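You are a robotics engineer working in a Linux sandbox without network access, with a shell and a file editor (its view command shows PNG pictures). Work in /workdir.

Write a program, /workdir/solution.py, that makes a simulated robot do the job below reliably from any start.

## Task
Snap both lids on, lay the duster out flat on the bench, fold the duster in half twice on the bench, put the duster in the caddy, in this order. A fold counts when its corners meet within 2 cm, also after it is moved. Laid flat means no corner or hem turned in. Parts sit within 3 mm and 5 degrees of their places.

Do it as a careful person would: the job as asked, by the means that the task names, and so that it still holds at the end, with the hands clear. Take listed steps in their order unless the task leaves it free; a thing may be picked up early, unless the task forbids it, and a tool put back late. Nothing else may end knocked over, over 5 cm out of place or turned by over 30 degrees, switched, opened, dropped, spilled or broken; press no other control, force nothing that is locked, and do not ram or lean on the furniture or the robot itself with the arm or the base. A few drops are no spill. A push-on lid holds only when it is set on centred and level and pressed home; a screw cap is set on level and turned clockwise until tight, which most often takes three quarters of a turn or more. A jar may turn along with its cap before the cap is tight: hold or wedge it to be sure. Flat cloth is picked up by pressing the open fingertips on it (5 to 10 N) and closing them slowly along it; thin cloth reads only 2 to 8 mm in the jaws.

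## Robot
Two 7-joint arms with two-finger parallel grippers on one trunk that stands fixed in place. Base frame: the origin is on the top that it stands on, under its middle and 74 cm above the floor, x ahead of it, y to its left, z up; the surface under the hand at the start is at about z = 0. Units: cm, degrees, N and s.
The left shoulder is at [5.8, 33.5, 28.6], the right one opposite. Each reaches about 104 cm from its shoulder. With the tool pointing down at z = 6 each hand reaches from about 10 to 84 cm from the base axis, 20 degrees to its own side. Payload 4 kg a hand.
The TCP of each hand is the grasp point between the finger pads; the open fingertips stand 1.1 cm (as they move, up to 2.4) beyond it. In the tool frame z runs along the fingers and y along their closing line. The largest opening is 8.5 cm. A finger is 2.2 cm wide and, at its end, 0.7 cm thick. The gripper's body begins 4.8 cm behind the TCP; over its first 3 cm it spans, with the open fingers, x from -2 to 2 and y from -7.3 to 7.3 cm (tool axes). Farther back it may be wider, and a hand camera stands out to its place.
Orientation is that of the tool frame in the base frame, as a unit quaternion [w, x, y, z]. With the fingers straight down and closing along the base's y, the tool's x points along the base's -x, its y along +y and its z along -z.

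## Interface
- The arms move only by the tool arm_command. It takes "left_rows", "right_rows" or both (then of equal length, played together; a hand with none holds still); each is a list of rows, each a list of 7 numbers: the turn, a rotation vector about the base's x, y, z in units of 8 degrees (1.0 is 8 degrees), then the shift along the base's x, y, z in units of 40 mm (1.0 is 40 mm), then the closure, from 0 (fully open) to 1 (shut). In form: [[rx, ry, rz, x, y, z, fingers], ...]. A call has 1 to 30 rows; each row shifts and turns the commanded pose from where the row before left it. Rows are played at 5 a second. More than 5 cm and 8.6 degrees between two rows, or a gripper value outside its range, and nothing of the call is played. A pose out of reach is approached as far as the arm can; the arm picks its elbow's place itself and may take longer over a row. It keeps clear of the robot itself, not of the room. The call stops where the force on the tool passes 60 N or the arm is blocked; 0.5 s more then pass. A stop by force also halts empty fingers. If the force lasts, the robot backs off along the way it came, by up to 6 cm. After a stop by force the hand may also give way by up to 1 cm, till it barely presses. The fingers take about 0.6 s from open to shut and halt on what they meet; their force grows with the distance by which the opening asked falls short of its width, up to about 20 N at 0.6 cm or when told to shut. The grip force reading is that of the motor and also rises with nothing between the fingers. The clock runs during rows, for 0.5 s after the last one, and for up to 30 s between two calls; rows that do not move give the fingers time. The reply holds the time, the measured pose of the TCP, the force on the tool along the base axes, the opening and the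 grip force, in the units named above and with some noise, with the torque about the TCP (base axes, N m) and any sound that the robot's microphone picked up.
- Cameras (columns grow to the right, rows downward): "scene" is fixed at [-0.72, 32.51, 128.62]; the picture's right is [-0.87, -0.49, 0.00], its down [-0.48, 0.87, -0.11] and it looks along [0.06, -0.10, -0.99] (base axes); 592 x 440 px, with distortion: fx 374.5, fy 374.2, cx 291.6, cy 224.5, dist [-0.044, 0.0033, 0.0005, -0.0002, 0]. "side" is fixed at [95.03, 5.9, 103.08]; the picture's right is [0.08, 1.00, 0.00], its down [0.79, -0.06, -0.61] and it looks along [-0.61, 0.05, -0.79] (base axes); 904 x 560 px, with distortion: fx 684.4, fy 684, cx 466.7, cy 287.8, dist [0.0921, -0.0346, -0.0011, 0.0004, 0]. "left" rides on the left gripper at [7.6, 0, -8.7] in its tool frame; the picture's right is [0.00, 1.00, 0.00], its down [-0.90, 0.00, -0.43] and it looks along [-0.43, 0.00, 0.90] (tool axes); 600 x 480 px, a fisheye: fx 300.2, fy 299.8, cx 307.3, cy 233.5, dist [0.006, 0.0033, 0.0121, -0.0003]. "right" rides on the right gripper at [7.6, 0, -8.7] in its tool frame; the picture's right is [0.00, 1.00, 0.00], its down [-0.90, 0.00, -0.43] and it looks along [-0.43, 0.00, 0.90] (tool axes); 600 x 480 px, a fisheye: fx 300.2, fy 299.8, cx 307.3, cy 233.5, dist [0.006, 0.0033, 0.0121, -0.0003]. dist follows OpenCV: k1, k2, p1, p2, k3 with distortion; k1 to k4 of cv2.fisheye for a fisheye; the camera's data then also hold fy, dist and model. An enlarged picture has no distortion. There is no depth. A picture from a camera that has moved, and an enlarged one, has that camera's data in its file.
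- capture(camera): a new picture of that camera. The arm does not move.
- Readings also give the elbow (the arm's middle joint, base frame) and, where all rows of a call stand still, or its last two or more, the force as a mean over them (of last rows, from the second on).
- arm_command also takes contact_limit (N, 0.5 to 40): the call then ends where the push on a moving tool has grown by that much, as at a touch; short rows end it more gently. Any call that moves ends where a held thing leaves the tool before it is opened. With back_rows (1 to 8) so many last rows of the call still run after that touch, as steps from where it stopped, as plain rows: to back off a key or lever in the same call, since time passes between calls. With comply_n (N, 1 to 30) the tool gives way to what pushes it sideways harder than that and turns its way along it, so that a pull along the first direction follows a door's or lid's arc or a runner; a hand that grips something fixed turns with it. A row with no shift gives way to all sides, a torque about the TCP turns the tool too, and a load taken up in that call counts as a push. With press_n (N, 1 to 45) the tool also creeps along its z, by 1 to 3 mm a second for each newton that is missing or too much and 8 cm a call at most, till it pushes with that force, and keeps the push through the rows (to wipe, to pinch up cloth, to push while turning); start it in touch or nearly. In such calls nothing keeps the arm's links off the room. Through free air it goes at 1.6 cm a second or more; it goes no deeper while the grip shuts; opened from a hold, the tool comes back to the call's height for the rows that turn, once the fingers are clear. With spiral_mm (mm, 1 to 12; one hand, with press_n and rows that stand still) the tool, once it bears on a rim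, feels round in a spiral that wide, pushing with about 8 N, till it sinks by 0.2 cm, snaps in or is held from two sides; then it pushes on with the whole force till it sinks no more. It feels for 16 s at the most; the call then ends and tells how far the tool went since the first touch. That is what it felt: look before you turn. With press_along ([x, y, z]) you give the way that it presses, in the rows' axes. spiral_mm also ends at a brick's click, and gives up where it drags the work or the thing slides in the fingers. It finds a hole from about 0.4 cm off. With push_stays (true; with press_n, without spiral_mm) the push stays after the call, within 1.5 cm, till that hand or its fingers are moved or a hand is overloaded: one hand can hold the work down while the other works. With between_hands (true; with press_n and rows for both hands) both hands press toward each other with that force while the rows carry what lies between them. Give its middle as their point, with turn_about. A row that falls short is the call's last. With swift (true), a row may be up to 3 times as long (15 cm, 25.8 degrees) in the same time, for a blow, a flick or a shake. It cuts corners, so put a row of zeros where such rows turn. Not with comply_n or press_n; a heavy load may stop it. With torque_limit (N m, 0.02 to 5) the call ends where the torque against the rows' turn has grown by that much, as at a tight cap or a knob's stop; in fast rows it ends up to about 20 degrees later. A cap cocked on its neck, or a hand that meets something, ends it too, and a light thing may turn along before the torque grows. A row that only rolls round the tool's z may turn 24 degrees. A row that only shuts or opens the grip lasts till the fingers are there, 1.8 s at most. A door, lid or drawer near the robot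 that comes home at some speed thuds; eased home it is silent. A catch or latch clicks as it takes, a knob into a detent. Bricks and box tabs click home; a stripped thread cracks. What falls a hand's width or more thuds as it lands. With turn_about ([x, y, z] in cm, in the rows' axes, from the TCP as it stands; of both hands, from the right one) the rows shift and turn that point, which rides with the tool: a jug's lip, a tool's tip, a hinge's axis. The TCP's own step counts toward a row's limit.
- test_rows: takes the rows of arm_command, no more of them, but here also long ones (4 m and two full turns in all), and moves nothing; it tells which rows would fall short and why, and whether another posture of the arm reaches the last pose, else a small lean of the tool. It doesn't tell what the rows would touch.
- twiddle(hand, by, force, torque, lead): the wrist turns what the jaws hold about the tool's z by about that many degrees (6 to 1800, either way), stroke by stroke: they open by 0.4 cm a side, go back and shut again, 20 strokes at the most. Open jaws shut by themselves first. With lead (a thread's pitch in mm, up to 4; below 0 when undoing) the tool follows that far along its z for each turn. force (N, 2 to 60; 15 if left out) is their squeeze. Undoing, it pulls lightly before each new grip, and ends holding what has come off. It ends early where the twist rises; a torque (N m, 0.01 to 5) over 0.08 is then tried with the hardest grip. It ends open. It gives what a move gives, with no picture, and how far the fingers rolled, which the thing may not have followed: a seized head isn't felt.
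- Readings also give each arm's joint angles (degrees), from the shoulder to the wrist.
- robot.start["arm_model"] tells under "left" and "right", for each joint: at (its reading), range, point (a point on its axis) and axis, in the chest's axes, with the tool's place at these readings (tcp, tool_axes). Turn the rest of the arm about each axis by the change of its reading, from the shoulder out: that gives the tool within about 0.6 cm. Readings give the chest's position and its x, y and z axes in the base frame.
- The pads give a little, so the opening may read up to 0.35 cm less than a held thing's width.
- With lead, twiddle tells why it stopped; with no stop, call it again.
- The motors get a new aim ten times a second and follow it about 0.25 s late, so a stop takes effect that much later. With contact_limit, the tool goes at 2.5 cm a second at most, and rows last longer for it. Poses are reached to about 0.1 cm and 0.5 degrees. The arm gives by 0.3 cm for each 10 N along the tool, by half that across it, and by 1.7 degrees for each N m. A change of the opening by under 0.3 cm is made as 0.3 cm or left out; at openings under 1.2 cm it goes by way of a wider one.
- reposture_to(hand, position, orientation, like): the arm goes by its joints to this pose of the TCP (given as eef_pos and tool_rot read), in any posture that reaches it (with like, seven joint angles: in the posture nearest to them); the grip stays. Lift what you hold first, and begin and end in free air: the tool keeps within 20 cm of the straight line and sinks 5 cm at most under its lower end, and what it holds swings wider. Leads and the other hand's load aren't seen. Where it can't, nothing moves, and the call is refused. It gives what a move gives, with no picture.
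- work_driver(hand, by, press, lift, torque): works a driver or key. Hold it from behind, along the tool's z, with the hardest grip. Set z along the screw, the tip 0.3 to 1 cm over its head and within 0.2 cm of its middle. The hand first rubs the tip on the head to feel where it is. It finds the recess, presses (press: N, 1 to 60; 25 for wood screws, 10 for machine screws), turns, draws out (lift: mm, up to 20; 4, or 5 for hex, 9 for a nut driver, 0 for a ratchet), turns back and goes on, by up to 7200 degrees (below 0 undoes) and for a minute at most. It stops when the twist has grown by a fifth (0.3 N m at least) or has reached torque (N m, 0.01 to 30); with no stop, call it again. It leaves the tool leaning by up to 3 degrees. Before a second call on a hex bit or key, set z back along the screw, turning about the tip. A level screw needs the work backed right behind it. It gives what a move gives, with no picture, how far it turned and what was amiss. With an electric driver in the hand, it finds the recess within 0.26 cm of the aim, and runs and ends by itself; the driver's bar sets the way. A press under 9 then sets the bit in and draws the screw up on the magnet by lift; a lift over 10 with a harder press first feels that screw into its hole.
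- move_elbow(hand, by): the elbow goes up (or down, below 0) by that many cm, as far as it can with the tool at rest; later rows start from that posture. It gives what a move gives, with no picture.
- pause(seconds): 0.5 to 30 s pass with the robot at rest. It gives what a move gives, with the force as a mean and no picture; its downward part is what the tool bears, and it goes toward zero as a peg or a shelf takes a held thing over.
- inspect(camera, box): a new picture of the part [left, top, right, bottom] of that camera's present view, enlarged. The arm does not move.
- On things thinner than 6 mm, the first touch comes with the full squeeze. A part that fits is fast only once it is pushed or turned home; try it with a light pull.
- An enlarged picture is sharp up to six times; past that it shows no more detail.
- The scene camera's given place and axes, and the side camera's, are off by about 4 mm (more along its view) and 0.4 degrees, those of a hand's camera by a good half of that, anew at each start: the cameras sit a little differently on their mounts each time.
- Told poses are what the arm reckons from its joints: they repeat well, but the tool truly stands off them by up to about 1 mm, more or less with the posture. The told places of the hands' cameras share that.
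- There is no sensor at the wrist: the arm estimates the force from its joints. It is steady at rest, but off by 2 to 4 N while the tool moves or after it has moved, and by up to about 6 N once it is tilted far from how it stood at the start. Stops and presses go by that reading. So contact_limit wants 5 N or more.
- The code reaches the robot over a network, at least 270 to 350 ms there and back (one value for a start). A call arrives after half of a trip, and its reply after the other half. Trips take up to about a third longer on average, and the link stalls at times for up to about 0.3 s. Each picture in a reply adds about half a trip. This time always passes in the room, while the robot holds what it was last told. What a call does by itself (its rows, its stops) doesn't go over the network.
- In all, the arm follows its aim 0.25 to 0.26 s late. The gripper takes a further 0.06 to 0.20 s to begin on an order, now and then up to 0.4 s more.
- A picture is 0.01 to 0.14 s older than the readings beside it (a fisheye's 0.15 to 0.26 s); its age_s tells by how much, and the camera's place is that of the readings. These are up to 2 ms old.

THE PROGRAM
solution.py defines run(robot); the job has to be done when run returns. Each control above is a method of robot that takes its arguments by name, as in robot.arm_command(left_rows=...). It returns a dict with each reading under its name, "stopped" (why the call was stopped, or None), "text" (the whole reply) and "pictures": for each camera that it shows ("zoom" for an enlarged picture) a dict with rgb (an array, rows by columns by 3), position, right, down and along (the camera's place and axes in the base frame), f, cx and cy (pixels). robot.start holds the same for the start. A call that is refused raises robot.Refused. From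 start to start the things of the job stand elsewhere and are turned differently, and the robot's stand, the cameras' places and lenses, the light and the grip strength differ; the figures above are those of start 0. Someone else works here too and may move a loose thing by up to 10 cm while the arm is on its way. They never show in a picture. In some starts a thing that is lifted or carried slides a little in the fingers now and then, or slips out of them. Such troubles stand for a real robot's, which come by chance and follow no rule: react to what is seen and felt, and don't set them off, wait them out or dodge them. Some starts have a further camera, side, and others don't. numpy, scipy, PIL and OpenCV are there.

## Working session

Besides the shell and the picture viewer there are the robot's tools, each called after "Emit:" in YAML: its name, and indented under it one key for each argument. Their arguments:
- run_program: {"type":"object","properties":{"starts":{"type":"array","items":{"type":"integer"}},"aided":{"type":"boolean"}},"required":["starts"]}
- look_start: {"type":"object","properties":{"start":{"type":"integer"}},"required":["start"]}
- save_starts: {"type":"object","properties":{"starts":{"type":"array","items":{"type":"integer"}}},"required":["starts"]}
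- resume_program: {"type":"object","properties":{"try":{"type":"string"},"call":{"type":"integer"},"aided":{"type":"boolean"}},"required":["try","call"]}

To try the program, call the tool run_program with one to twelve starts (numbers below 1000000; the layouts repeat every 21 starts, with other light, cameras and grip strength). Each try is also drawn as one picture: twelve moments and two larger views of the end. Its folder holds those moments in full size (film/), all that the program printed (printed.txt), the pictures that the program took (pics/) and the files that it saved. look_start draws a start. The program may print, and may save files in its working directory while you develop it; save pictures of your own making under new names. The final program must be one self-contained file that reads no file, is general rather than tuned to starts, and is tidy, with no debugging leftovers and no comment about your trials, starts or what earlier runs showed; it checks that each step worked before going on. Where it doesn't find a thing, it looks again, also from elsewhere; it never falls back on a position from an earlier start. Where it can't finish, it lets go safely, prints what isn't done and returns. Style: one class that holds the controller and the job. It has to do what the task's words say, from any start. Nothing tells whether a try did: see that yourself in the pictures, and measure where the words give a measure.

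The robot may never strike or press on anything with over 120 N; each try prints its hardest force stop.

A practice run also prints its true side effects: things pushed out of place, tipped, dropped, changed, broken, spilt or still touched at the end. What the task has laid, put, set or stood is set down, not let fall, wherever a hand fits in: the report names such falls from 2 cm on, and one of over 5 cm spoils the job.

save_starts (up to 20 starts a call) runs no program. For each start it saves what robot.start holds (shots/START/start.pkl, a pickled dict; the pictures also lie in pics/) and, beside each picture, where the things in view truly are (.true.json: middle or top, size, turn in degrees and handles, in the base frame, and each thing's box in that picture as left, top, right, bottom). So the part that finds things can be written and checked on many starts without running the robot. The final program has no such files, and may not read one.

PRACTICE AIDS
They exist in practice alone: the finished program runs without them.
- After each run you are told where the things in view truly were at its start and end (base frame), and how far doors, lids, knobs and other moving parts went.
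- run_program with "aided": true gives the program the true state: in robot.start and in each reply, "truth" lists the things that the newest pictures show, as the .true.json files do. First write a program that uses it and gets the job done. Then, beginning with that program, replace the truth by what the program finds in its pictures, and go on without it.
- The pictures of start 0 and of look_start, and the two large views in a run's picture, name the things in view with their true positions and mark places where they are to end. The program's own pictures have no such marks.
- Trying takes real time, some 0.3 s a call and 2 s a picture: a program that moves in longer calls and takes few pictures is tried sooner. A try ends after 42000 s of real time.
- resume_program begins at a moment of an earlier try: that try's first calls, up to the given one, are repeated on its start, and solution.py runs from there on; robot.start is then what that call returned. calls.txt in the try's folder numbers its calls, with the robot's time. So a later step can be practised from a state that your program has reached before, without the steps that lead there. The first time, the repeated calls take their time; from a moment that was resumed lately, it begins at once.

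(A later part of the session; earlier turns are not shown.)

View /workdir/v/m.png

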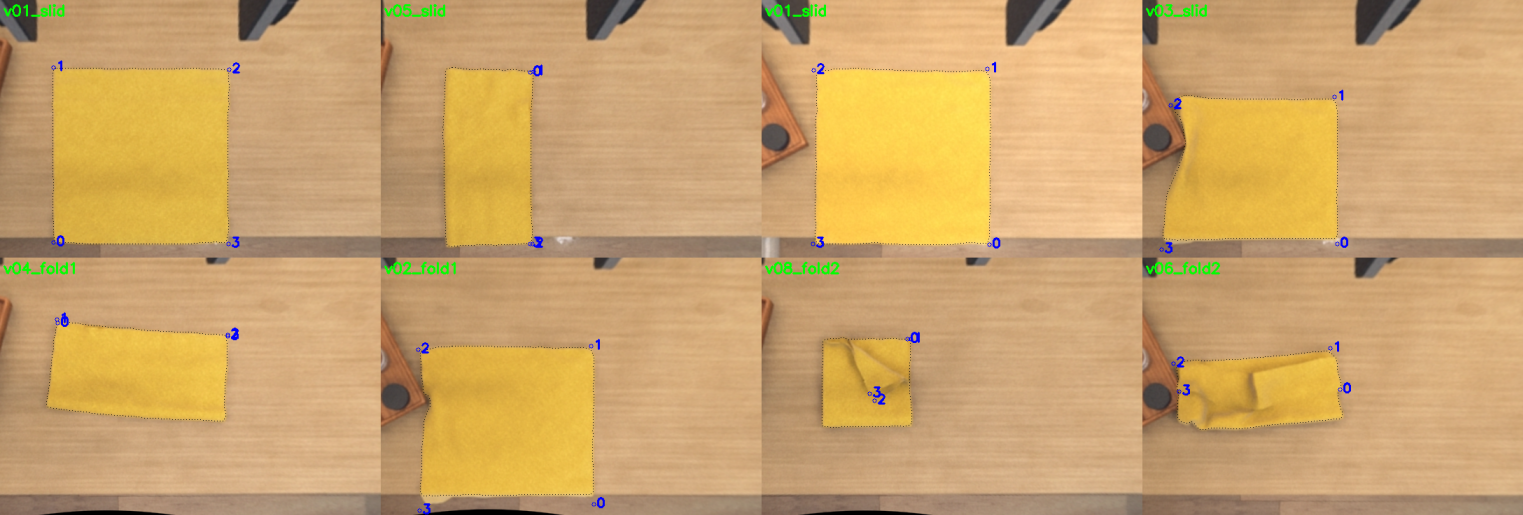

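```bash
cd /workdir && ls && wc -l src/*.py && cat src/head.py src/motion.py
```

```text
__pycache__
an1.py
base.py
e1.py
e2.py
e3.py
f4.sh
f6.sh
fake.py
fl.sh
ld.py
lg.sh
mk.sh
mont.py
off1.py
pics
runs
shots
solution.py
src
start0
summ.py
t.py
t2.py
v
vw.py
   17 src/caddy.py
  390 src/cloth.py
   83 src/dev.py
   85 src/edge.py
  134 src/head.py
  180 src/motion.py
  168 src/shape.py
   23 src/y1.py
   50 src/y2.py
   48 src/y3.py
   46 src/y4.py
   38 src/y5.py
   37 src/y6.py
 1299 total
"""Two-armed job: snap both tin lids on, spread the duster, fold it twice and put it in the caddy.

Units are cm, degrees and N; places are in the robot's base frame.
"""
import itertools

import cv2
import numpy as np
from scipy import ndimage, optimize
from scipy.spatial.transform import Rotation

HANDS = ('left', 'right')
SIGN = {'left': 1, 'right': -1}
TOOL_DOWN = Rotation.from_matrix(np.diag([-1.0, 1.0, -1.0]))
UPPER_ARM, FOREARM, HAND_LENGTH = 42.1, 31.4, 30.95
SHOULDER_AHEAD, SHOULDER_ASIDE = 6.0, 33.0
WRIST_GAP = 18.3
FULL_OPENING = 8.53
# Balls that enclose a hand: toward its camera, along the closing line, behind the TCP, radius.
HAND_BALLS = np.array([[7.6, 0, 9.5, 2.3], [-4.7, 0, 10, 2.6], [0, 5.3, 6, 2.0], [0, -5.3, 6, 2.0],
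                       [5.5, 2.5, 18, 3.0], [5.5, -2.5, 18, 3.0], [0, 0, HAND_LENGTH, 7.5]])


def unit(vector):
    return np.asarray(vector, float) / max(np.linalg.norm(vector), 1e-9)


def heading(degrees):
    return np.array([np.cos(np.radians(degrees)), np.sin(np.radians(degrees))])


def bearing(vector):
    return np.degrees(np.arctan2(vector[1], vector[0]))


def wrap(degrees, period=360.0):
    return (degrees + period / 2) % period - period / 2


def left_of(vector):
    return np.array([-vector[1], vector[0]])


def distance(a, b):
    return float(np.linalg.norm(np.subtract(a, b)))


def tip_depth(opening):
    """How far the fingertips stand beyond the TCP at this opening."""
    return np.sqrt(5.715 ** 2 - (opening / 2 - 0.6) ** 2) - 3.305


def tool_rotation(yaw, lean):
    """Fingers down, turned by yaw; lean (degrees, a level vector) tips the wrist that way."""
    tip = Rotation.from_rotvec([-lean[1], lean[0], 0.0], degrees=True)
    return tip * Rotation.from_euler('z', yaw, degrees=True) * TOOL_DOWN


def up_of(lean):
    """A hand's axis, from the fingertips toward the wrist, at a lean or at each of many."""
    lean = np.radians(lean)
    tilt = np.linalg.norm(lean, axis=-1, keepdims=True)
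    return np.concatenate([lean * np.sinc(tilt / np.pi), np.cos(tilt)], -1)


def wrist_of(aim):
    return aim[..., :3] + HAND_LENGTH * up_of(aim[..., 4:6])


def tilt_of(aim):
    return aim[4:6] @ heading(aim[3])


def tip_aims(xy, height, yaw, opening, tilts, pitches):
    """Aims that hold the fingertips at a place, tilted about their closing line and pitched along it."""
    lean = np.outer(tilts, heading(yaw)) + np.outer(pitches, heading(yaw + 90))
    up, depth = up_of(lean), tip_depth(opening)
    heel = 1.1 * np.abs(np.sin(np.radians(tilts))) + (0.75 + opening / 2) * np.abs(np.sin(np.radians(pitches)))
    return np.column_stack([xy + up[:, :2] * (depth - 0.5), height + depth * up[:, 2] + heel,
                            np.full(len(lean), yaw), lean, np.full(len(lean), opening)])


def least_y(aims):
    """How far toward -y a hand's bulk stands at each of these aims."""
    yaw, up = np.radians(aims[:, 3:4]), up_of(aims[:, 4:6])
    camera, closing, behind, radius = HAND_BALLS.T
    return (aims[:, 1:2] - np.sin(yaw) * camera + np.cos(yaw) * closing + up[:, 1:2] * behind - radius).min(1)


def row_between(aim, goal):
    turn = tool_rotation(goal[3], goal[4:6]) * tool_rotation(aim[3], aim[4:6]).inv()
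    row = [*(turn.as_rotvec(degrees=True) / 8), *((goal[:3] - aim[:3]) / 4), np.clip(1 - goal[6] / FULL_OPENING, 0, 1)]
    return [float(value) for value in row]


def project(picture, points):
    """Pixels at which points of the base frame show in a picture."""
    offset = np.asarray(points, float) - picture['position']
    x, y, z = offset @ picture['right'], offset @ picture['down'], offset @ picture['along']
    k = picture.get('dist')
    if picture.get('model') == 'fisheye':
        radius = np.hypot(x, y) + 1e-12
        angle = np.arctan2(radius, z)
        scale = angle * np.polyval([k[3], k[2], k[1], k[0], 1.0], angle ** 2) / radius
        u, v = x * scale, y * scale
    else:
        u, v = x / np.maximum(z, 1e-3), y / np.maximum(z, 1e-3)
        if k is not None:
            r2 = np.minimum(u * u + v * v, 2.0)
            scale = np.polyval([k[4], k[1], k[0], 1.0], r2)
            u, v = (u * scale + 2 * k[2] * u * v + k[3] * (r2 + 2 * u * u),
                    v * scale + k[2] * (r2 + 2 * v * v) + 2 * k[3] * u * v)
    return np.stack([picture['cx'] + picture['f'] * u, picture['cy'] + picture.get('fy', picture['f']) * v], -1)


def sample(picture, points):
    """Colours of a picture at a grid of points, and which of the points it shows."""
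    pixels = project(picture, points).astype(np.float32)
    rows, columns = picture['rgb'].shape[:2]
    shown = (pixels[..., 0] > 1) & (pixels[..., 0] < columns - 2) & (pixels[..., 1] > 1) & (pixels[..., 1] < rows - 2)
    colours = cv2.remap(picture['rgb'].astype(np.float32), pixels[..., 0], pixels[..., 1], cv2.INTER_LINEAR)
    return colours, shown


def yellowness(colours):
    logs = np.log(colours + 4.0)
    return 2 * logs[..., 1] - logs[..., 0] - logs[..., 2]


def top_view(picture, low, high, height, step):
    """The picture redrawn from above on the level plane at this height; rows run along x."""
    x, y = np.meshgrid(np.arange(low[0], high[0], step), np.arange(low[1], high[1], step), indexing='ij')
    return sample(picture, np.stack([x, y, np.full_like(x, height)], -1))


class Job:
    """The controller of both arms, and the job that it does with them.

    A hand's aim is [x, y, z, yaw, lean_x, lean_y, opening]. Yaw is kept unwrapped so that the
    wrist never turns through its stop.
    """

    def __init__(self, robot):
        self.robot = robot
        self.reading = robot.start
        self.shoulder, self.aim = {}, {}
        chest = np.array(robot.start['chest position'])
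        for hand in HANDS:
            self.shoulder[hand] = chest + [SHOULDER_AHEAD, SIGN[hand] * SHOULDER_ASIDE, 0.0]
            opening = self.opening(hand)
            self.aim[hand] = np.array([0, 0, 0, 0, 0, 0, 0.0 if opening < 1.5 else min(opening, FULL_OPENING)])
            self.resync(hand)
        self.wall = -np.inf
        self.front_edge = self.caddy = None
        self.heard = ''

    # ------------------------------------------------------------------ readings

    def position(self, hand):
        return np.array(self.reading[hand + '_eef_pos'], float)

    def opening(self, hand):
        return self.reading[hand + '_gripper_width']

    def force(self, hand):
        return np.array(self.reading[hand + '_contact_force'], float)

    def azimuth(self, hand, point):
        return bearing(np.asarray(point[:2]) - self.shoulder[hand][:2])

    def resync(self, hand):
        """Take the measured pose as the hand's aim."""
        w, x, y, z = self.reading[hand + '_tool_rot']
        rotation = Rotation.from_quat([x, y, z, w])
        up = -rotation.apply([0, 0, 1])
        lean = unit(up[:2]) * np.degrees(np.arccos(np.clip(up[2], -1, 1)))
        yaw = (tool_rotation(0, lean).inv() * rotation).as_rotvec(degrees=True)[2]
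        roll = self.reading[hand + '_joint angles'][6] * -SIGN[hand]
        about = self.azimuth(hand, self.position(hand)) + roll - 180
        self.aim[hand][:6] = [*self.position(hand), about + wrap(-yaw - about), *lean]

    # ------------------------------------------------------------------ reach

    def in_reach(self, hand, aims, margin=0.0):
        """Which of these aims keep the elbow and the wrist's bend in range, and the hand off the wall."""
        wrist = wrist_of(aims) - self.shoulder[hand]
        span, level = np.linalg.norm(wrist, axis=1), np.linalg.norm(wrist[:, :2], axis=1)
        bend = np.arccos(np.clip((span ** 2 + FOREARM ** 2 - UPPER_ARM ** 2) / (2 * span * FOREARM), -1, 1))
        rise = np.arcsin(wrist[:, 2] / span) - bend
        forearm = np.column_stack([wrist[:, :2] * (np.cos(rise) / level)[:, None], np.sin(rise)])
        kink = np.degrees(np.arccos(np.clip(-(forearm * up_of(aims[:, 4:6])).sum(1), -1, 1)))
        return ((span > 24.9 + margin) & (span < 72.6 - margin) & (level > 14) & (kink < 113 - margin)
                & (least_y(aims) > self.wall))

    def pose(self, hand, xy, z, yaw=None, opening=None, lean=(0.0, 0.0)):
        """An aim at this place, which departs from the given lean only as far as reach demands."""
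        aim = self.aim[hand]
        aim = np.array([*xy[:2], z, aim[3] if yaw is None else yaw, *lean, aim[6] if opening is None else opening])
        extra = np.stack(np.meshgrid(*[np.arange(-44, 45, 2.0)] * 2), -1).reshape(-1, 2)
        aims = np.tile(aim, (len(extra), 1))
        aims[:, 4:6] += extra
        reached = self.in_reach(hand, aims)
        return aims[reached][np.argmin(np.linalg.norm(extra[reached], axis=1))] if reached.any() else aim

    def yaw_for(self, hand, xy, yaw, period=360.0, prefer=-180.0):
        """The turn equal to yaw (within the period) that is nearest a chosen point of the wrist's range."""
        middle = self.azimuth(hand, xy) + prefer
        return middle + wrap(yaw - middle, period)

    def tip_poses(self, places, height, opening, tilts=None, pitch=(0.0, 0.0), stiffness=None):
        """Aims that put fingertips at places {hand: (xy, yaw)} with the wrists apart, and their cost; or None.

        The hands keep as near as they can to tilts, one for each, and to pitch, a level vector.
        The pitch gives way only where it has a stiffness, which weighs it against the tilt.
        """
        gives = [0] if stiffness is None else [0, -3, 3, -6, 6, -10, 10, -15, 15, -21, 21, -28, 28]
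        tilt, give = (grid.ravel() for grid in np.meshgrid(np.arange(-36, 37, 2.0), gives))
        aims, costs = [], []
        for hand, (xy, yaw) in places.items():
            choices = tip_aims(xy, height, yaw, opening, tilt, heading(yaw + 90) @ pitch + give)
            reached = self.in_reach(hand, choices, 0.3)
            if abs(yaw - self.azimuth(hand, xy) + 180) > 168 or not reached.any():
                return None
            aims.append(choices[reached])
            costs.append(((tilt - (tilts[hand] if tilts else 0.0)) ** 2 + (stiffness or 0.0) * give ** 2)[reached])
        cost = costs[0]
        if len(places) == 2:
            gaps = np.linalg.norm(wrist_of(aims[0])[:, None] - wrist_of(aims[1])[None], axis=2)
            cost = np.where(gaps > WRIST_GAP, costs[0][:, None] + costs[1][None], np.inf)
        if np.isinf(cost.min()):
            return None
        best = np.unravel_index(np.argmin(cost), cost.shape)
        return {**{hand: choices[index] for hand, choices, index in zip(places, aims, best)}, 'cost': np.sqrt(cost.min())}

    # ------------------------------------------------------------------ motion

    def paths(self, legs, step, turn_step):
        """Each hand's aims, one a row, through waypoints; a leg may give its own step or rows."""
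        hands = [hand for hand in HANDS if any(hand in leg for leg in legs)]
        paths = {hand: [self.aim[hand]] for hand in hands}
        for leg in legs:
            count = leg.get('rows', 1)
            for hand in hands:
                change = leg.get(hand, paths[hand][-1]) - paths[hand][-1]
                turn = abs(change[3]) + np.linalg.norm(change[4:6])
                count = max(count, np.linalg.norm(change[:3]) / leg.get('step', step), turn / turn_step)
            for hand in hands:
                last = paths[hand][-1]
                paths[hand] += list(np.linspace(last, leg.get(hand, last), int(np.ceil(count - 1e-6)) + 1)[1:])
        return paths

    def can_move(self, *legs):
        """Whether the robot finds every one of these waypoints in reach."""
        paths = self.paths([{hand: leg[hand] for hand in HANDS if hand in leg} for leg in legs], 40.0, 70.0)
        rows = {hand + '_rows': [row_between(*pair) for pair in zip(path, path[1:])][:30] for hand, path in paths.items()}
        text = self.robot.test_rows(**rows)['text']
        if 'every row is in reach' not in text: self.note('TEST', text[:300])  #DEV
        return 'every row is in reach' in text

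    def move(self, *legs, step=4.5, **options):
        """Go through waypoints, each of which gives hands their next aim. True if the hands got there."""
        paths = self.paths(legs, step, 8.2)
        self.heard = ''
        for first in range(0, len(next(iter(paths.values()))) - 1, 30):
            parts = {hand: path[first:first + 31] for hand, path in paths.items()}
            rows = {hand + '_rows': [row_between(*pair) for pair in zip(part, part[1:])] for hand, part in parts.items()}
            self.reading = self.robot.arm_command(**rows, **options)
            self.heard += ' '.join(line for line in self.reading['text'].splitlines() if line.startswith('heard'))
            self.aim.update({hand: part[-1].copy() for hand, part in parts.items()})
            self.trace(paths, options)  #DEV
            short = any(distance(self.aim[hand][:3], self.position(hand)) > 1.5 for hand in parts)
            if self.reading['stopped'] or short:
                for hand in parts:
                    self.resync(hand)
                return False
        return True

    def straighten(self, hand):
        """Bring an arm whose elbow has swung aside back to its upright posture."""
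        if abs(self.reading[hand + '_joint angles'][2]) < 45:
            return
        aim = self.park(hand)
        aim[3] = self.yaw_for(hand, aim[:2], aim[3], 360.0)
        sense, azimuth = -SIGN[hand], self.azimuth(hand, aim[:2])
        x, y, z, w = tool_rotation(aim[3], aim[4:6]).as_quat()
        like = [sense * azimuth, 20.0, 0.0, 90.0, 0.0, 70.0, sense * (aim[3] - azimuth + 180)]
        try:
            self.reading = self.robot.reposture_to(hand=hand, position=aim[:3].tolist(), orientation=[w, x, y, z], like=like)
        except self.robot.Refused as error:
            self.note('REPOSTURE refused', error)  #DEV
            return
        self.note('REPOSTURE', hand, self.reading[hand + '_joint angles'], self.reading['text'][:200])  #DEV
        self.resync(hand)

    def shifted(self, hand, x=0.0, y=0.0, z=0.0, opening=None):
        aim = self.aim[hand] + [x, y, z, 0, 0, 0, 0]
        if opening is not None:
            aim[6] = opening
        return aim

    def picture(self, camera):
        reply = self.robot.capture(camera=camera)
        self.truth = reply.get('truth', self.truth)  #DEV
        return reply['pictures'][camera]

    def enlarged(self, camera, view, points):
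        """An enlarged picture of the part of a camera's view that holds these points."""
        pixels = project(view, points)
        rows, columns = view['rgb'].shape[:2]
        low, high = np.maximum(pixels.min(0), 0), np.minimum(pixels.max(0), [columns - 1, rows - 1])
        reply = self.robot.inspect(camera=camera, box=[int(value) for value in (*low, *high)])
        self.truth = reply.get('truth', self.truth)  #DEV
        return reply['pictures']['zoom']
```

View /workdir/v/m.png

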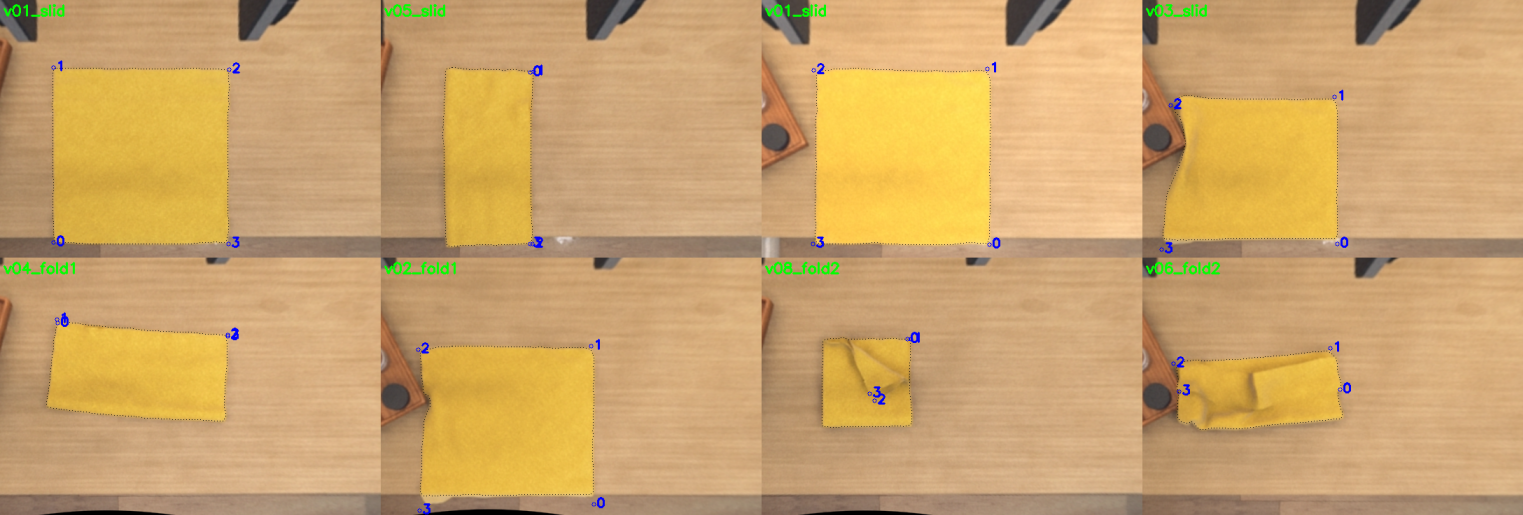

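```bash
cd /workdir && cat src/cloth.py
```

```text
    # ------------------------------------------------------------------ handling cloth

    def park(self, hand):
        """An aim that keeps a hand out of the way and out of the other's view."""
        xy = self.shoulder[hand][:2] + ([34.0, 12.0] if hand == 'left' else [32.0, 12.0])
        return self.pose(hand, xy, 26.0, self.yaw_for(hand, xy, self.aim[hand][3]), FULL_OPENING)

    def raised(self, height=15.0):
        """A leg that takes both hands straight up to at least this height."""
        return {hand: self.pose(hand, aim[:2], max(height, aim[2]), lean=aim[4:6]) for hand, aim in self.aim.items()}

    def see_cloth(self, near, height=0.2):
        """The duster's outline, seen from above by the left hand."""
        for hand in HANDS:
            self.straighten(hand)
        for attempt in range(5):
            spot = np.array([np.clip(near[0], 30, 44) + 0.5, np.clip(near[1], -18, 45)])
            yaw = self.yaw_for('left', spot, 180)
            right = self.park('right') if spot[1] > 4 else self.aside()
            self.move(self.raised(), {'right': right, 'left': self.pose('left', spot, 35 + 2 * attempt, yaw, FULL_OPENING)}, {'rows': 2})
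            view = self.picture('left')
            mask, whole = cloth_mask(view, height)
            if mask is None:
                near = np.array([38.0, (40.0, -18.0, 10.0, 25.0, 10.0)[attempt]])
                continue
            outline = outline_of(mask)
            self.seen = view
            if whole or attempt == 4:
                return outline
            near = (outline.min(0) + outline.max(0)) / 2
        raise RuntimeError('the duster was not found')

    def aside(self):
        """An aim that takes the right hand far out, off the caddy."""
        xy = self.shoulder['right'][:2] + [56.0, 0.0]
        return self.pose('right', xy, 30.0, self.yaw_for('right', xy, self.aim['right'][3]), FULL_OPENING)

    def holds(self, hand):
        return self.opening(hand) > 0.06

    def press(self, hands, force):
        """Lower the fingertips the last bit, till each hand bears on what is under it with about this force."""
        rest = {hand: self.force(hand)[2] for hand in hands}
        for _ in range(6):
            legs = {}
            for hand in hands:
                miss = force - (self.force(hand)[2] - rest[hand])
                if abs(miss) > 2.0:
                    legs[hand] = self.shifted(hand, z=-(0.4 if miss > force - 1.5 else np.clip(miss / 24, -0.5, 0.35)))
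            if not legs:
                break
            self.move(legs)

    def sweeps(self, hands, openings, front):
        """Legs that set the fingers to these openings along the bench; only the one toward front moves."""
        legs = []
        for opening in openings:
            legs.append({})
            for hand in hands:
                was = self.aim[hand][6]
                rise = (tip_depth(opening) - tip_depth(was)) * up_of(self.aim[hand][4:6])
                legs[-1][hand] = self.shifted(hand, *(rise + [*(front * (opening - was) / 2), 0.0]), opening)
        return legs

    def above(self, aims, height=13.0):
        return {hand: self.pose(hand, aims[hand][:2], height, aims[hand][3], aims[hand][6], aims[hand][4:6])
                for hand in HANDS if hand in aims}

    def pinch(self, plan, force=7.5, step=0.7, ease=0.0):
        """Press the open fingertips on the cloth, gather it slowly, shut and lift a little."""
        low, hands = plan['low'], list(plan['yaws'])
        idle = {hand: self.park(hand) for hand in HANDS if hand not in hands}
        if not self.move({**idle, **self.above(low, 20.0)}, self.above(low, 9.0), {**low, 'step': 3.0}):
            return False
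        self.press(hands, force)
        self.lag(None, plan)  #DEV
        opening = self.aim[hands[0]][6]
        openings = np.linspace(opening, GATHERED, int(np.ceil((opening - GATHERED) / step)) + 1)[1:]
        legs = self.sweeps(hands, [*openings, 0.9, 0.5, 0.0], plan['front'])
        if ease:
            eased = {hand: legs[-4][hand] + [0, 0, ease, 0, 0, 0, 0] for hand in hands}
            legs[-3:] = [legs[-4], eased, eased, eased, {hand: np.array([*eased[hand][:6], 0.0]) for hand in hands}]
        self.move(*legs, {'rows': 2})
        self.lag('shut', plan)  #DEV
        self.move({**{hand: self.shifted(hand, z=2.0) for hand in hands}, 'step': 1.0})
        self.du('pinched'); self.note('PINCH', {h: (int(np.linalg.norm(self.aim[h][4:6])), self.opening(h), self.reading[h + '_grip_force']) for h in hands})  #DEV
        return True

    def release(self, hands, front, opening):
        """Open fingers that rest on the cloth, which smooths their pinch out, and rise."""
        legs = self.sweeps(hands, np.arange(GATHERED, opening + 0.8, 0.6), front)
        self.move(*legs, {**{hand: legs[-1][hand] + [0, 0, 3, 0, 0, 0, 0] for hand in hands}, 'step': 1.5})

    def put_back(self, plan):
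        """Lower fingers that have just pinched onto the bench again, and let go."""
        hands = list(plan['yaws'])
        self.move({**{hand: self.shifted(hand, z=-2.35) for hand in hands}, 'step': 1.0})
        self.release(hands, plan['front'], plan['opening'])
        self.move(self.raised())

    def draw_off(self, way):
        """Let go of a fold: loosen the fingers and draw them off it."""
        self.move({**{hand: self.shifted(hand, z=0.5, opening=1.8) for hand in HANDS}, 'rows': 3})
        self.move({**{hand: self.shifted(hand, *(2.5 * way), 2.5) for hand in HANDS}, 'step': 1.0})

    def track(self, plan, stages, span):
        """Legs that take a plan's hands, a span apart, through stages; or None if one is out of reach.

        A stage gives the point between the fingertips, the share of the turn done, the height,
        the pitch and the length of a row.
        """
        legs = []
        for middle, done, height, pitch, step in stages:
            line = heading(plan['line'] + plan['turn'] * done)
            places = {hand: (middle + SIGN[hand] * span / 2 * line, yaw + plan['swing'] * done) for hand, yaw in plan['yaws'].items()}
            aims = self.tip_poses(places, height, 0.0, plan['tilts'], pitch, 0.2 if height > 3 else 3.0)
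            if aims is None:
                return None
            legs.append({**aims, 'step': step})
        return legs

    def laying(self, plan, span, end, way, hang, brush, floor, pitch=0.0):
        """Legs that draw hanging cloth down along a way, to end with the fingertips about end.

        Its lower edge first brushes over the bench, which turns that edge to the back. After that
        the hands still go farther ahead than down, so the cloth stays taut and takes no pleat.
        """
        stages = ((1.0 + hang + brush, 1.2 + hang, 0.0, 3.0), (1.0 + hang, hang - 1.8, 0.1, 2.5),
                  (2.3 + hang / 2, hang / 2 - 0.3, 0.6, 2.5), (3.5, 1.2, 1.0, 2.5), (0.0, 0.0, 1.0, 1.2))
        return self.track(plan, [(end - back * way, 1.0, floor + height, pitch * share * way, step)
                                 for back, height, share, step in stages], span)

    def plan(self, spots, ridge, opening, front, final, lay, clearance=0.0, tilts=None):
        """A plan to pinch a ridge up at spots {hand: xy}, carry the cloth and lay it down; or None.

        In the air the line from the right hand to the left turns to the bearing final, and the
        ridge into that line. lay holds the arguments of laying.
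        """
        points = list(spots.values())
        span = distance(points[0], points[-1])
        line = bearing(spots['left'] - spots['right']) if span else ridge
        turn, twist = wrap(final - line, 360 if span else 180), wrap(ridge - line, 180)
        yaws = {}
        for hand, spot in spots.items():
            goal = lay['end'] + SIGN[hand] * span / 2 * heading(final)
            shift = (self.azimuth(hand, goal) - self.azimuth(hand, spot) - turn + twist) / 2
            yaws[hand] = self.yaw_for(hand, spot, line + twist + 90 * (1 + SIGN[hand]), 360 if 0 < span < 21 else 180, shift - 180)
        grounds = [self.ground(spot) for spot in points]
        arms = [np.linspace(self.shoulder[hand][:2], spot, 30) for hand, spot in spots.items()]
        gap = np.linalg.norm(arms[0][:, None] - arms[-1][None], axis=2).min()
        if None in grounds or gap < 0.3 * span:
            return None
        low = self.tip_poses({hand: (spots[hand], yaws[hand]) for hand in spots}, max(grounds) + 0.8, opening, tilts)
        if low is None:
            return None
        plan = {'low': low, 'yaws': yaws, 'tilts': {hand: tilt_of(low[hand]) for hand in spots}, 'line': line, 'turn': turn,
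                'swing': turn - twist, 'span': max(0.0, span - 0.3), 'opening': opening, 'front': front, 'lay': lay}
        plan['legs'] = self.laying(plan, plan['span'], **lay)
        start = np.mean(points, axis=0) - front * opening / 2
        over = lay['end'] - (1.0 + lay['hang'] + lay['brush']) * lay['way']
        top = lay['floor'] + 2.2 + lay['hang'] + clearance
        stages = ((0.0, 0.45), (0.0, 0.85), (0.2, 1.0), (0.45, 1.0), (0.72, 1.0), (1.0, 1.0))
        plan['lift'] = plan['legs'] and self.track(plan, [(start + (over - start) * done, done, top * risen, np.zeros(2), 3.0)
                                                          for done, risen in stages], plan['span'])
        if not plan['lift']:
            return None
        plan['cost'] = (low['cost'] + 0.5 * max(leg['cost'] for leg in plan['lift'] + plan['legs']) + plan['legs'][-1]['cost']
                        + 0.25 * abs(twist) + 30 * (1 - gap / span if span else 0))
        return plan

    def best_of(self, plans):
        """The cheapest of these plans that the robot finds in reach, or None."""
        for plan in sorted(filter(None, plans), key=lambda plan: plan['cost'])[:4]:
            if self.can_move(self.above(plan['low']), plan['low'], *plan['lift'], *plan['legs']):
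                self.note('PLAN cost', round(plan['cost']), 'line', round(plan['line']), 'turn', round(plan['turn']), 'swing', round(plan['swing']), 'span', round(plan['span'], 1), 'tilts', [round(t) for t in plan['tilts'].values()])  #DEV
                self.dump(self.seen, 'plan', [plan['low'][h][:2] for h in plan['yaws']], outline=self.outline)  #DEV
                return plan
        return None

    def carry(self, hands, legs):
        """Move with cloth in these hands. If one loses it or is stopped, lay it down and give False."""
        if self.move(*legs) and all(map(self.holds, hands)):
            return True
        holding = [hand for hand in hands if self.holds(hand)]
        self.note('SLIP', holding)  #DEV
        middle = np.array([38.0, self.work_y()])
        if len(holding) == 2:
            shift = middle - np.mean([self.aim[hand][:2] for hand in HANDS], axis=0)
            over = {hand: self.shifted(hand, *shift) for hand in HANDS}
            self.move(self.raised(22.0), self.above(over, 22.0), self.above(over, 4.0))
        elif holding:
            hand, other = holding[0], HANDS[holding[0] == 'left']
            along = np.array([0.0, SIGN[hand]])
            self.move(self.raised(20.0), {other: self.park(other)}, {hand: self.pose(hand, self.aim[hand][:2], 38.0)},
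                      {hand: self.pose(hand, middle - 12 * along, 38.0)}, {hand: self.pose(hand, middle + 14 * along, 3.6)})
        self.move({hand: self.shifted(hand, opening=PINCH) for hand in hands}, {'rows': 3})
        return False

    def pull_taut(self, plan):
        """Draw the hands apart till the cloth between them is taut; gives the span then."""
        line = heading(plan['line'] + plan['turn'])
        before = (self.position('left') - self.position('right'))[:2] @ line
        room = max(4.0, 38.0 - plan['span'])
        self.move({hand: self.shifted(hand, *(SIGN[hand] * room / 2 * line)) for hand in HANDS}, step=0.45, contact_limit=5)
        span = plan['span'] + (self.position('left') - self.position('right'))[:2] @ line - before
        self.note('SPAN', round(plan['span'], 1), round(span, 1), self.force('left'), self.force('right'))  #DEV
        return span - self.var['slack']

    # ------------------------------------------------------------------ spreading

    def work_y(self):
        """The middle, across the bench, of the free place on which the duster is laid."""
        return max(8.0, caddy_corners(self.caddy)[:, 1].max() + SIDE / 2 + 3.0)

    def ground(self, spot):
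        """The height of what lies under a spot, or None where fingers have no room."""
        along, across = np.abs(in_caddy(self.caddy, spot))
        if along > CADDY_SIZE[0] / 2 + 4.5 or across > CADDY_SIZE[1] / 2 + 4.5:
            return 0.0 if spot[0] < self.front_edge - 2.0 else None
        along, across = np.abs(in_caddy(self.caddy, spot) - TRAY_MIDDLE)
        return TRAY_FLOOR if along < TRAY_SIZE[0] / 2 - 4 and across < TRAY_SIZE[1] / 2 - 4 else None

    def drag_plan(self, outline, tip, caution, opening):
        """A plan to hang the duster from one tip and draw it out along the bench, so that a corner trails."""
        end = np.array([38.0, min(self.work_y() + 26, 50.0)])
        lay = {'end': end, 'way': heading(90), 'hang': 36.0, 'brush': 5.0, 'floor': 0.3}
        ridges = bearing(tip['inward']) + np.array([0, 45, 90, 135])
        spots = [pinch_spot(outline, tip['point'], ridge, opening, caution) for ridge in ridges]
        plans = [self.plan({'left': spot}, ridge, opening, np.zeros(2), ridge + turn, lay)
                 for spot, ridge in zip(spots, ridges) for turn in (0, 45)]
        return self.best_of(plans)

    def hang_plan(self, outline, ends, caution, opening):
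        """A plan to hang the duster from two points, between which its outline runs anticlockwise."""
        lay = {'end': np.array([self.front_edge - 6.0, self.work_y()]), 'way': heading(0), 'hang': SIDE - 4.5, 'brush': 5.0, 'floor': 0.25}
        line, plans = bearing(ends[1] - ends[0]), []
        for twist in (0, 45, -45, 90):
            spots = [pinch_spot(outline, point, line + twist, opening, caution) for point in ends]
            ridge = bearing(spots[1] - spots[0])
            front = heading(ridge - 90) * (twist == 0)
            if distance(*spots) > 12 + abs(twist) / 30:
                plans += [self.plan(dict(zip(HANDS, both)), ridge + twist, opening, front, 90.0, lay) for both in (spots, spots[::-1])]
        return self.best_of(plans)

    def draw_back(self, middle):
        """Slide the spread duster back from the bench's edge, with fingertips pressed on its near hem."""
        spots = {hand: middle + [-SIDE + PINCH + 4.5, SIGN[hand] * 11.5] for hand in HANDS}
        places = {hand: (spot - [7.0, 0.0], self.yaw_for(hand, spot, 0.0, 180)) for hand, spot in spots.items()}
        ends = self.tip_poses(places, 0.6, 0.0, stiffness=1.0)
        low = {hand: ends[hand] + [7.0, 0, 0, 0, 0, 0, 0] for hand in HANDS}
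        if self.move(self.raised(9.0), self.above(low, 9.0), {**low, 'step': 3.0}):
            self.press(HANDS, 5.0)
            slid = {hand: self.shifted(hand, x=-7.0) for hand in HANDS}
            self.move({**slid, 'step': 1.0}, {**{hand: slid[hand] + [0, 0, 2, 0, 0, 0, 0] for hand in HANDS}, 'step': 1.0})

    def lay_out(self, plan):
        """With the duster pinched by a plan: lift it, pull it taut and lay it down. Gives how it was laid, or None.

        Held by a whole hem, it is let go at the bench's edge, where that hem can drop open.
        """
        hands, lay, legs, by_hem = list(plan['yaws']), plan['lay'], plan['legs'], False
        if not self.carry(hands, plan['lift']):
            return None
        if len(hands) == 2:
            span = self.pull_taut(plan)
            by_hem = SIDE - 6.0 < span < SIDE - 1.0
            end = lay['end'] + [5.7 * by_hem, max(0.0, span / 2 - SIDE / 2)]
            lay = {**lay, 'end': end, 'brush': lay['brush'] + 4.0 * by_hem}
            legs = self.laying(plan, span, **lay) or legs
        self.du('hang')  #DEV
        if not self.carry(hands, legs):
            return None
        self.du('laid')  #DEV
        self.release(hands, lay['way'] * (len(hands) == 2), plan['opening'])
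        if by_hem:
            self.du('released')  #DEV
            self.draw_back(lay['end'])
        return {'way': lay['way'], 'hands': len(hands)}

    def spread(self, near):
        """Work the duster flat: hang it from ever better points of a hem, till it is held by two corners."""
        laid, misses, barren = None, 0, 0
        for attempt in range(self.var['tries']):
            self.outline = outline = self.see_cloth(near)
            corner, hem = flat_faults(outline)
            self.du('look'); self.note('SHAPE', attempt, 'area', round(area_of(outline)), 'faults', round(corner, 2), round(hem, 2), 'misses', misses, 't', self.reading['clock'])  #DEV
            if corner < self.var['corner'] and hem < self.var['hem']:
                self.dump(self.seen, 'flat', outline=outline)  #DEV
                return outline
            barren = 0 if area_of(outline) > 0.7 * SIDE ** 2 else barren + 1
            caution, opening = 0.6 * (misses % 3), PINCH
            plans = itertools.chain(
                (self.hang_plan(outline, ends, caution, opening) for ends in hold_points(outline, laid) if barren % 6 and misses < 3 or not barren and misses < 3),
                (self.drag_plan(outline, tip, caution, opening) for tip in drag_tips(outline, laid, misses)))
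            plan = next(filter(None, plans), None)
            if plan is None:
                raise RuntimeError('the duster lies out of reach')
            near = outline.mean(axis=0)
            pinched = self.pinch(plan)
            readings = [self.opening(hand) for hand in plan['yaws']]
            if not pinched or min(readings) < 0.15 or (max(readings) > self.var['thick'] and misses < 1):
                if pinched:
                    self.put_back(plan)
                misses += 1
                continue
            laid, misses = self.lay_out(plan), 0
            near = np.array([38.0, self.work_y() + 6 * (len(plan['yaws']) == 1)])
        raise RuntimeError('the duster is not spread out flat')

    # ------------------------------------------------------------------ folding and stowing

    def fold(self, outline, layers):
        """Lift the duster by its middle line, so that its halves meet, and lay it over. True if that was done.

        The first fold is laid aslant, where both hands can then come close together for the second.
        """
        quad = fit_quad(outline)
        middles = (quad + np.roll(quad, -1, 0)) / 2
        way, opening, floor, pitch = (heading(-58), 4.0, 0.3, 30.0) if layers == 1 else (heading(0), 8.0, 0.55, 35.0)
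        lay = {'end': np.array([36.0 + layers - 1, self.work_y()]) + 6.5 * way, 'way': way, 'hang': SIDE / 2 + 0.4 - opening / 2,
               'brush': 8.0, 'floor': floor, 'pitch': pitch}
        plans = []
        for left, right in zip(middles, np.roll(middles, 2, 0)):
            line = unit(left - right)
            if layers == 1 or distance(left, right) < 0.7 * SIDE:
                shift = left_of(line) * self.var['bias'][layers - 1]
                spots = {'left': left - (1.2 + 0.4 * layers) * line + shift, 'right': right + 1.6 * line + shift}
                plans.append(self.plan(spots, bearing(line), opening, np.zeros(2), bearing(way) + 90, lay))
        plan = self.best_of(plans)
        if plan is None or not self.pinch(plan, self.var['ff'], 0.4):
            return False
        self.halves(plan)  #DEV
        if min(map(self.opening, HANDS)) < (0.15, 0.36)[layers - 1]:
            self.put_back(plan)
            return False
        if not self.carry(HANDS, plan['lift'] + [{'rows': 3}]):
            return False
        self.gaps('hang', way)  #DEV
        if not self.carry(HANDS, plan['legs']):
            return False
        self.draw_off(way)
        self.gaps(f'fold{layers}', way)  #DEV
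        return True

    def stow_plans(self, outline):
        """Plans to take the folded duster beside its last crease and lay it square in the caddy's tray."""
        quad = fit_quad(outline)
        middle = quad.mean(axis=0)
        front = max((-left_of(unit(side)) for side in np.roll(quad, -1, 0) - quad), key=lambda normal: normal[0])
        line, opening, flap = left_of(front), 7.5, 1.3
        spots = {}
        for hand in HANDS:
            offsets = outline - middle - SIGN[hand] * 5.8 * line
            crease = (offsets[np.abs(offsets @ line) < 1.5] @ front).max()
            spots[hand] = middle + SIGN[hand] * 5.8 * line + (crease - flap - opening / 2) * front
        body = SIDE / 2 + 0.3 - opening - flap
        for square in np.arange(0, 360, 90) + self.caddy[2]:
            for askew, along, across in itertools.product(np.arange(-24, 25, 6), (0, -2.2, 2.2, -4, 4), (0, -1.2, 1.2, 2.4)):
                final = wrap(square + askew)
                room = TRAY_SIZE / 2 - (SIDE / 4 + 0.3) * np.abs(heading(askew)).sum()
                if not 0 < final < 125 or abs(along) > room[0] or abs(across) > room[1]:
                    continue
                way = heading(final - 90)
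                end = from_caddy(self.caddy, TRAY_MIDDLE + [along, across]) + (body - SIDE / 4) * way
                lay = {'end': end, 'way': way, 'hang': body, 'brush': 2.0, 'floor': TRAY_FLOOR + 0.7}
                plan = self.plan(spots, bearing(line), opening, front, final, lay, clearance=4.0)
                if plan and all(self.in_reach(hand, plan['legs'][-1][hand][None] + [*(way * opening / 2), -1, 0, 0, 0, 0])[0] for hand in HANDS):
                    plan['cost'] += 0.5 * abs(askew) + abs(along) + 3 * abs(across)
                    yield plan

    def stow(self, outline):
        """Carry the folded duster into the caddy. True if it was laid there."""
        plan = self.best_of(self.stow_plans(outline))
        if plan is None or not self.pinch(plan, 8.0, 0.6):
            return False
        self.gaps('pinch', plan['front'])  #DEV
        if min(map(self.opening, HANDS)) < 0.36:
            self.put_back(plan)
            return False
        if not self.carry(HANDS, plan['lift']):
            return False
        self.gaps('hang', plan['lay']['way'])  #DEV
        if not self.carry(HANDS, plan['legs']):
            return False
        self.press(HANDS, 5.0)
        self.gaps('laid', plan['lay']['way'])  #DEV
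        self.release(HANDS, plan['lay']['way'], plan['opening'])
        self.gaps('stow', plan['lay']['way'])  #DEV
        return True
```

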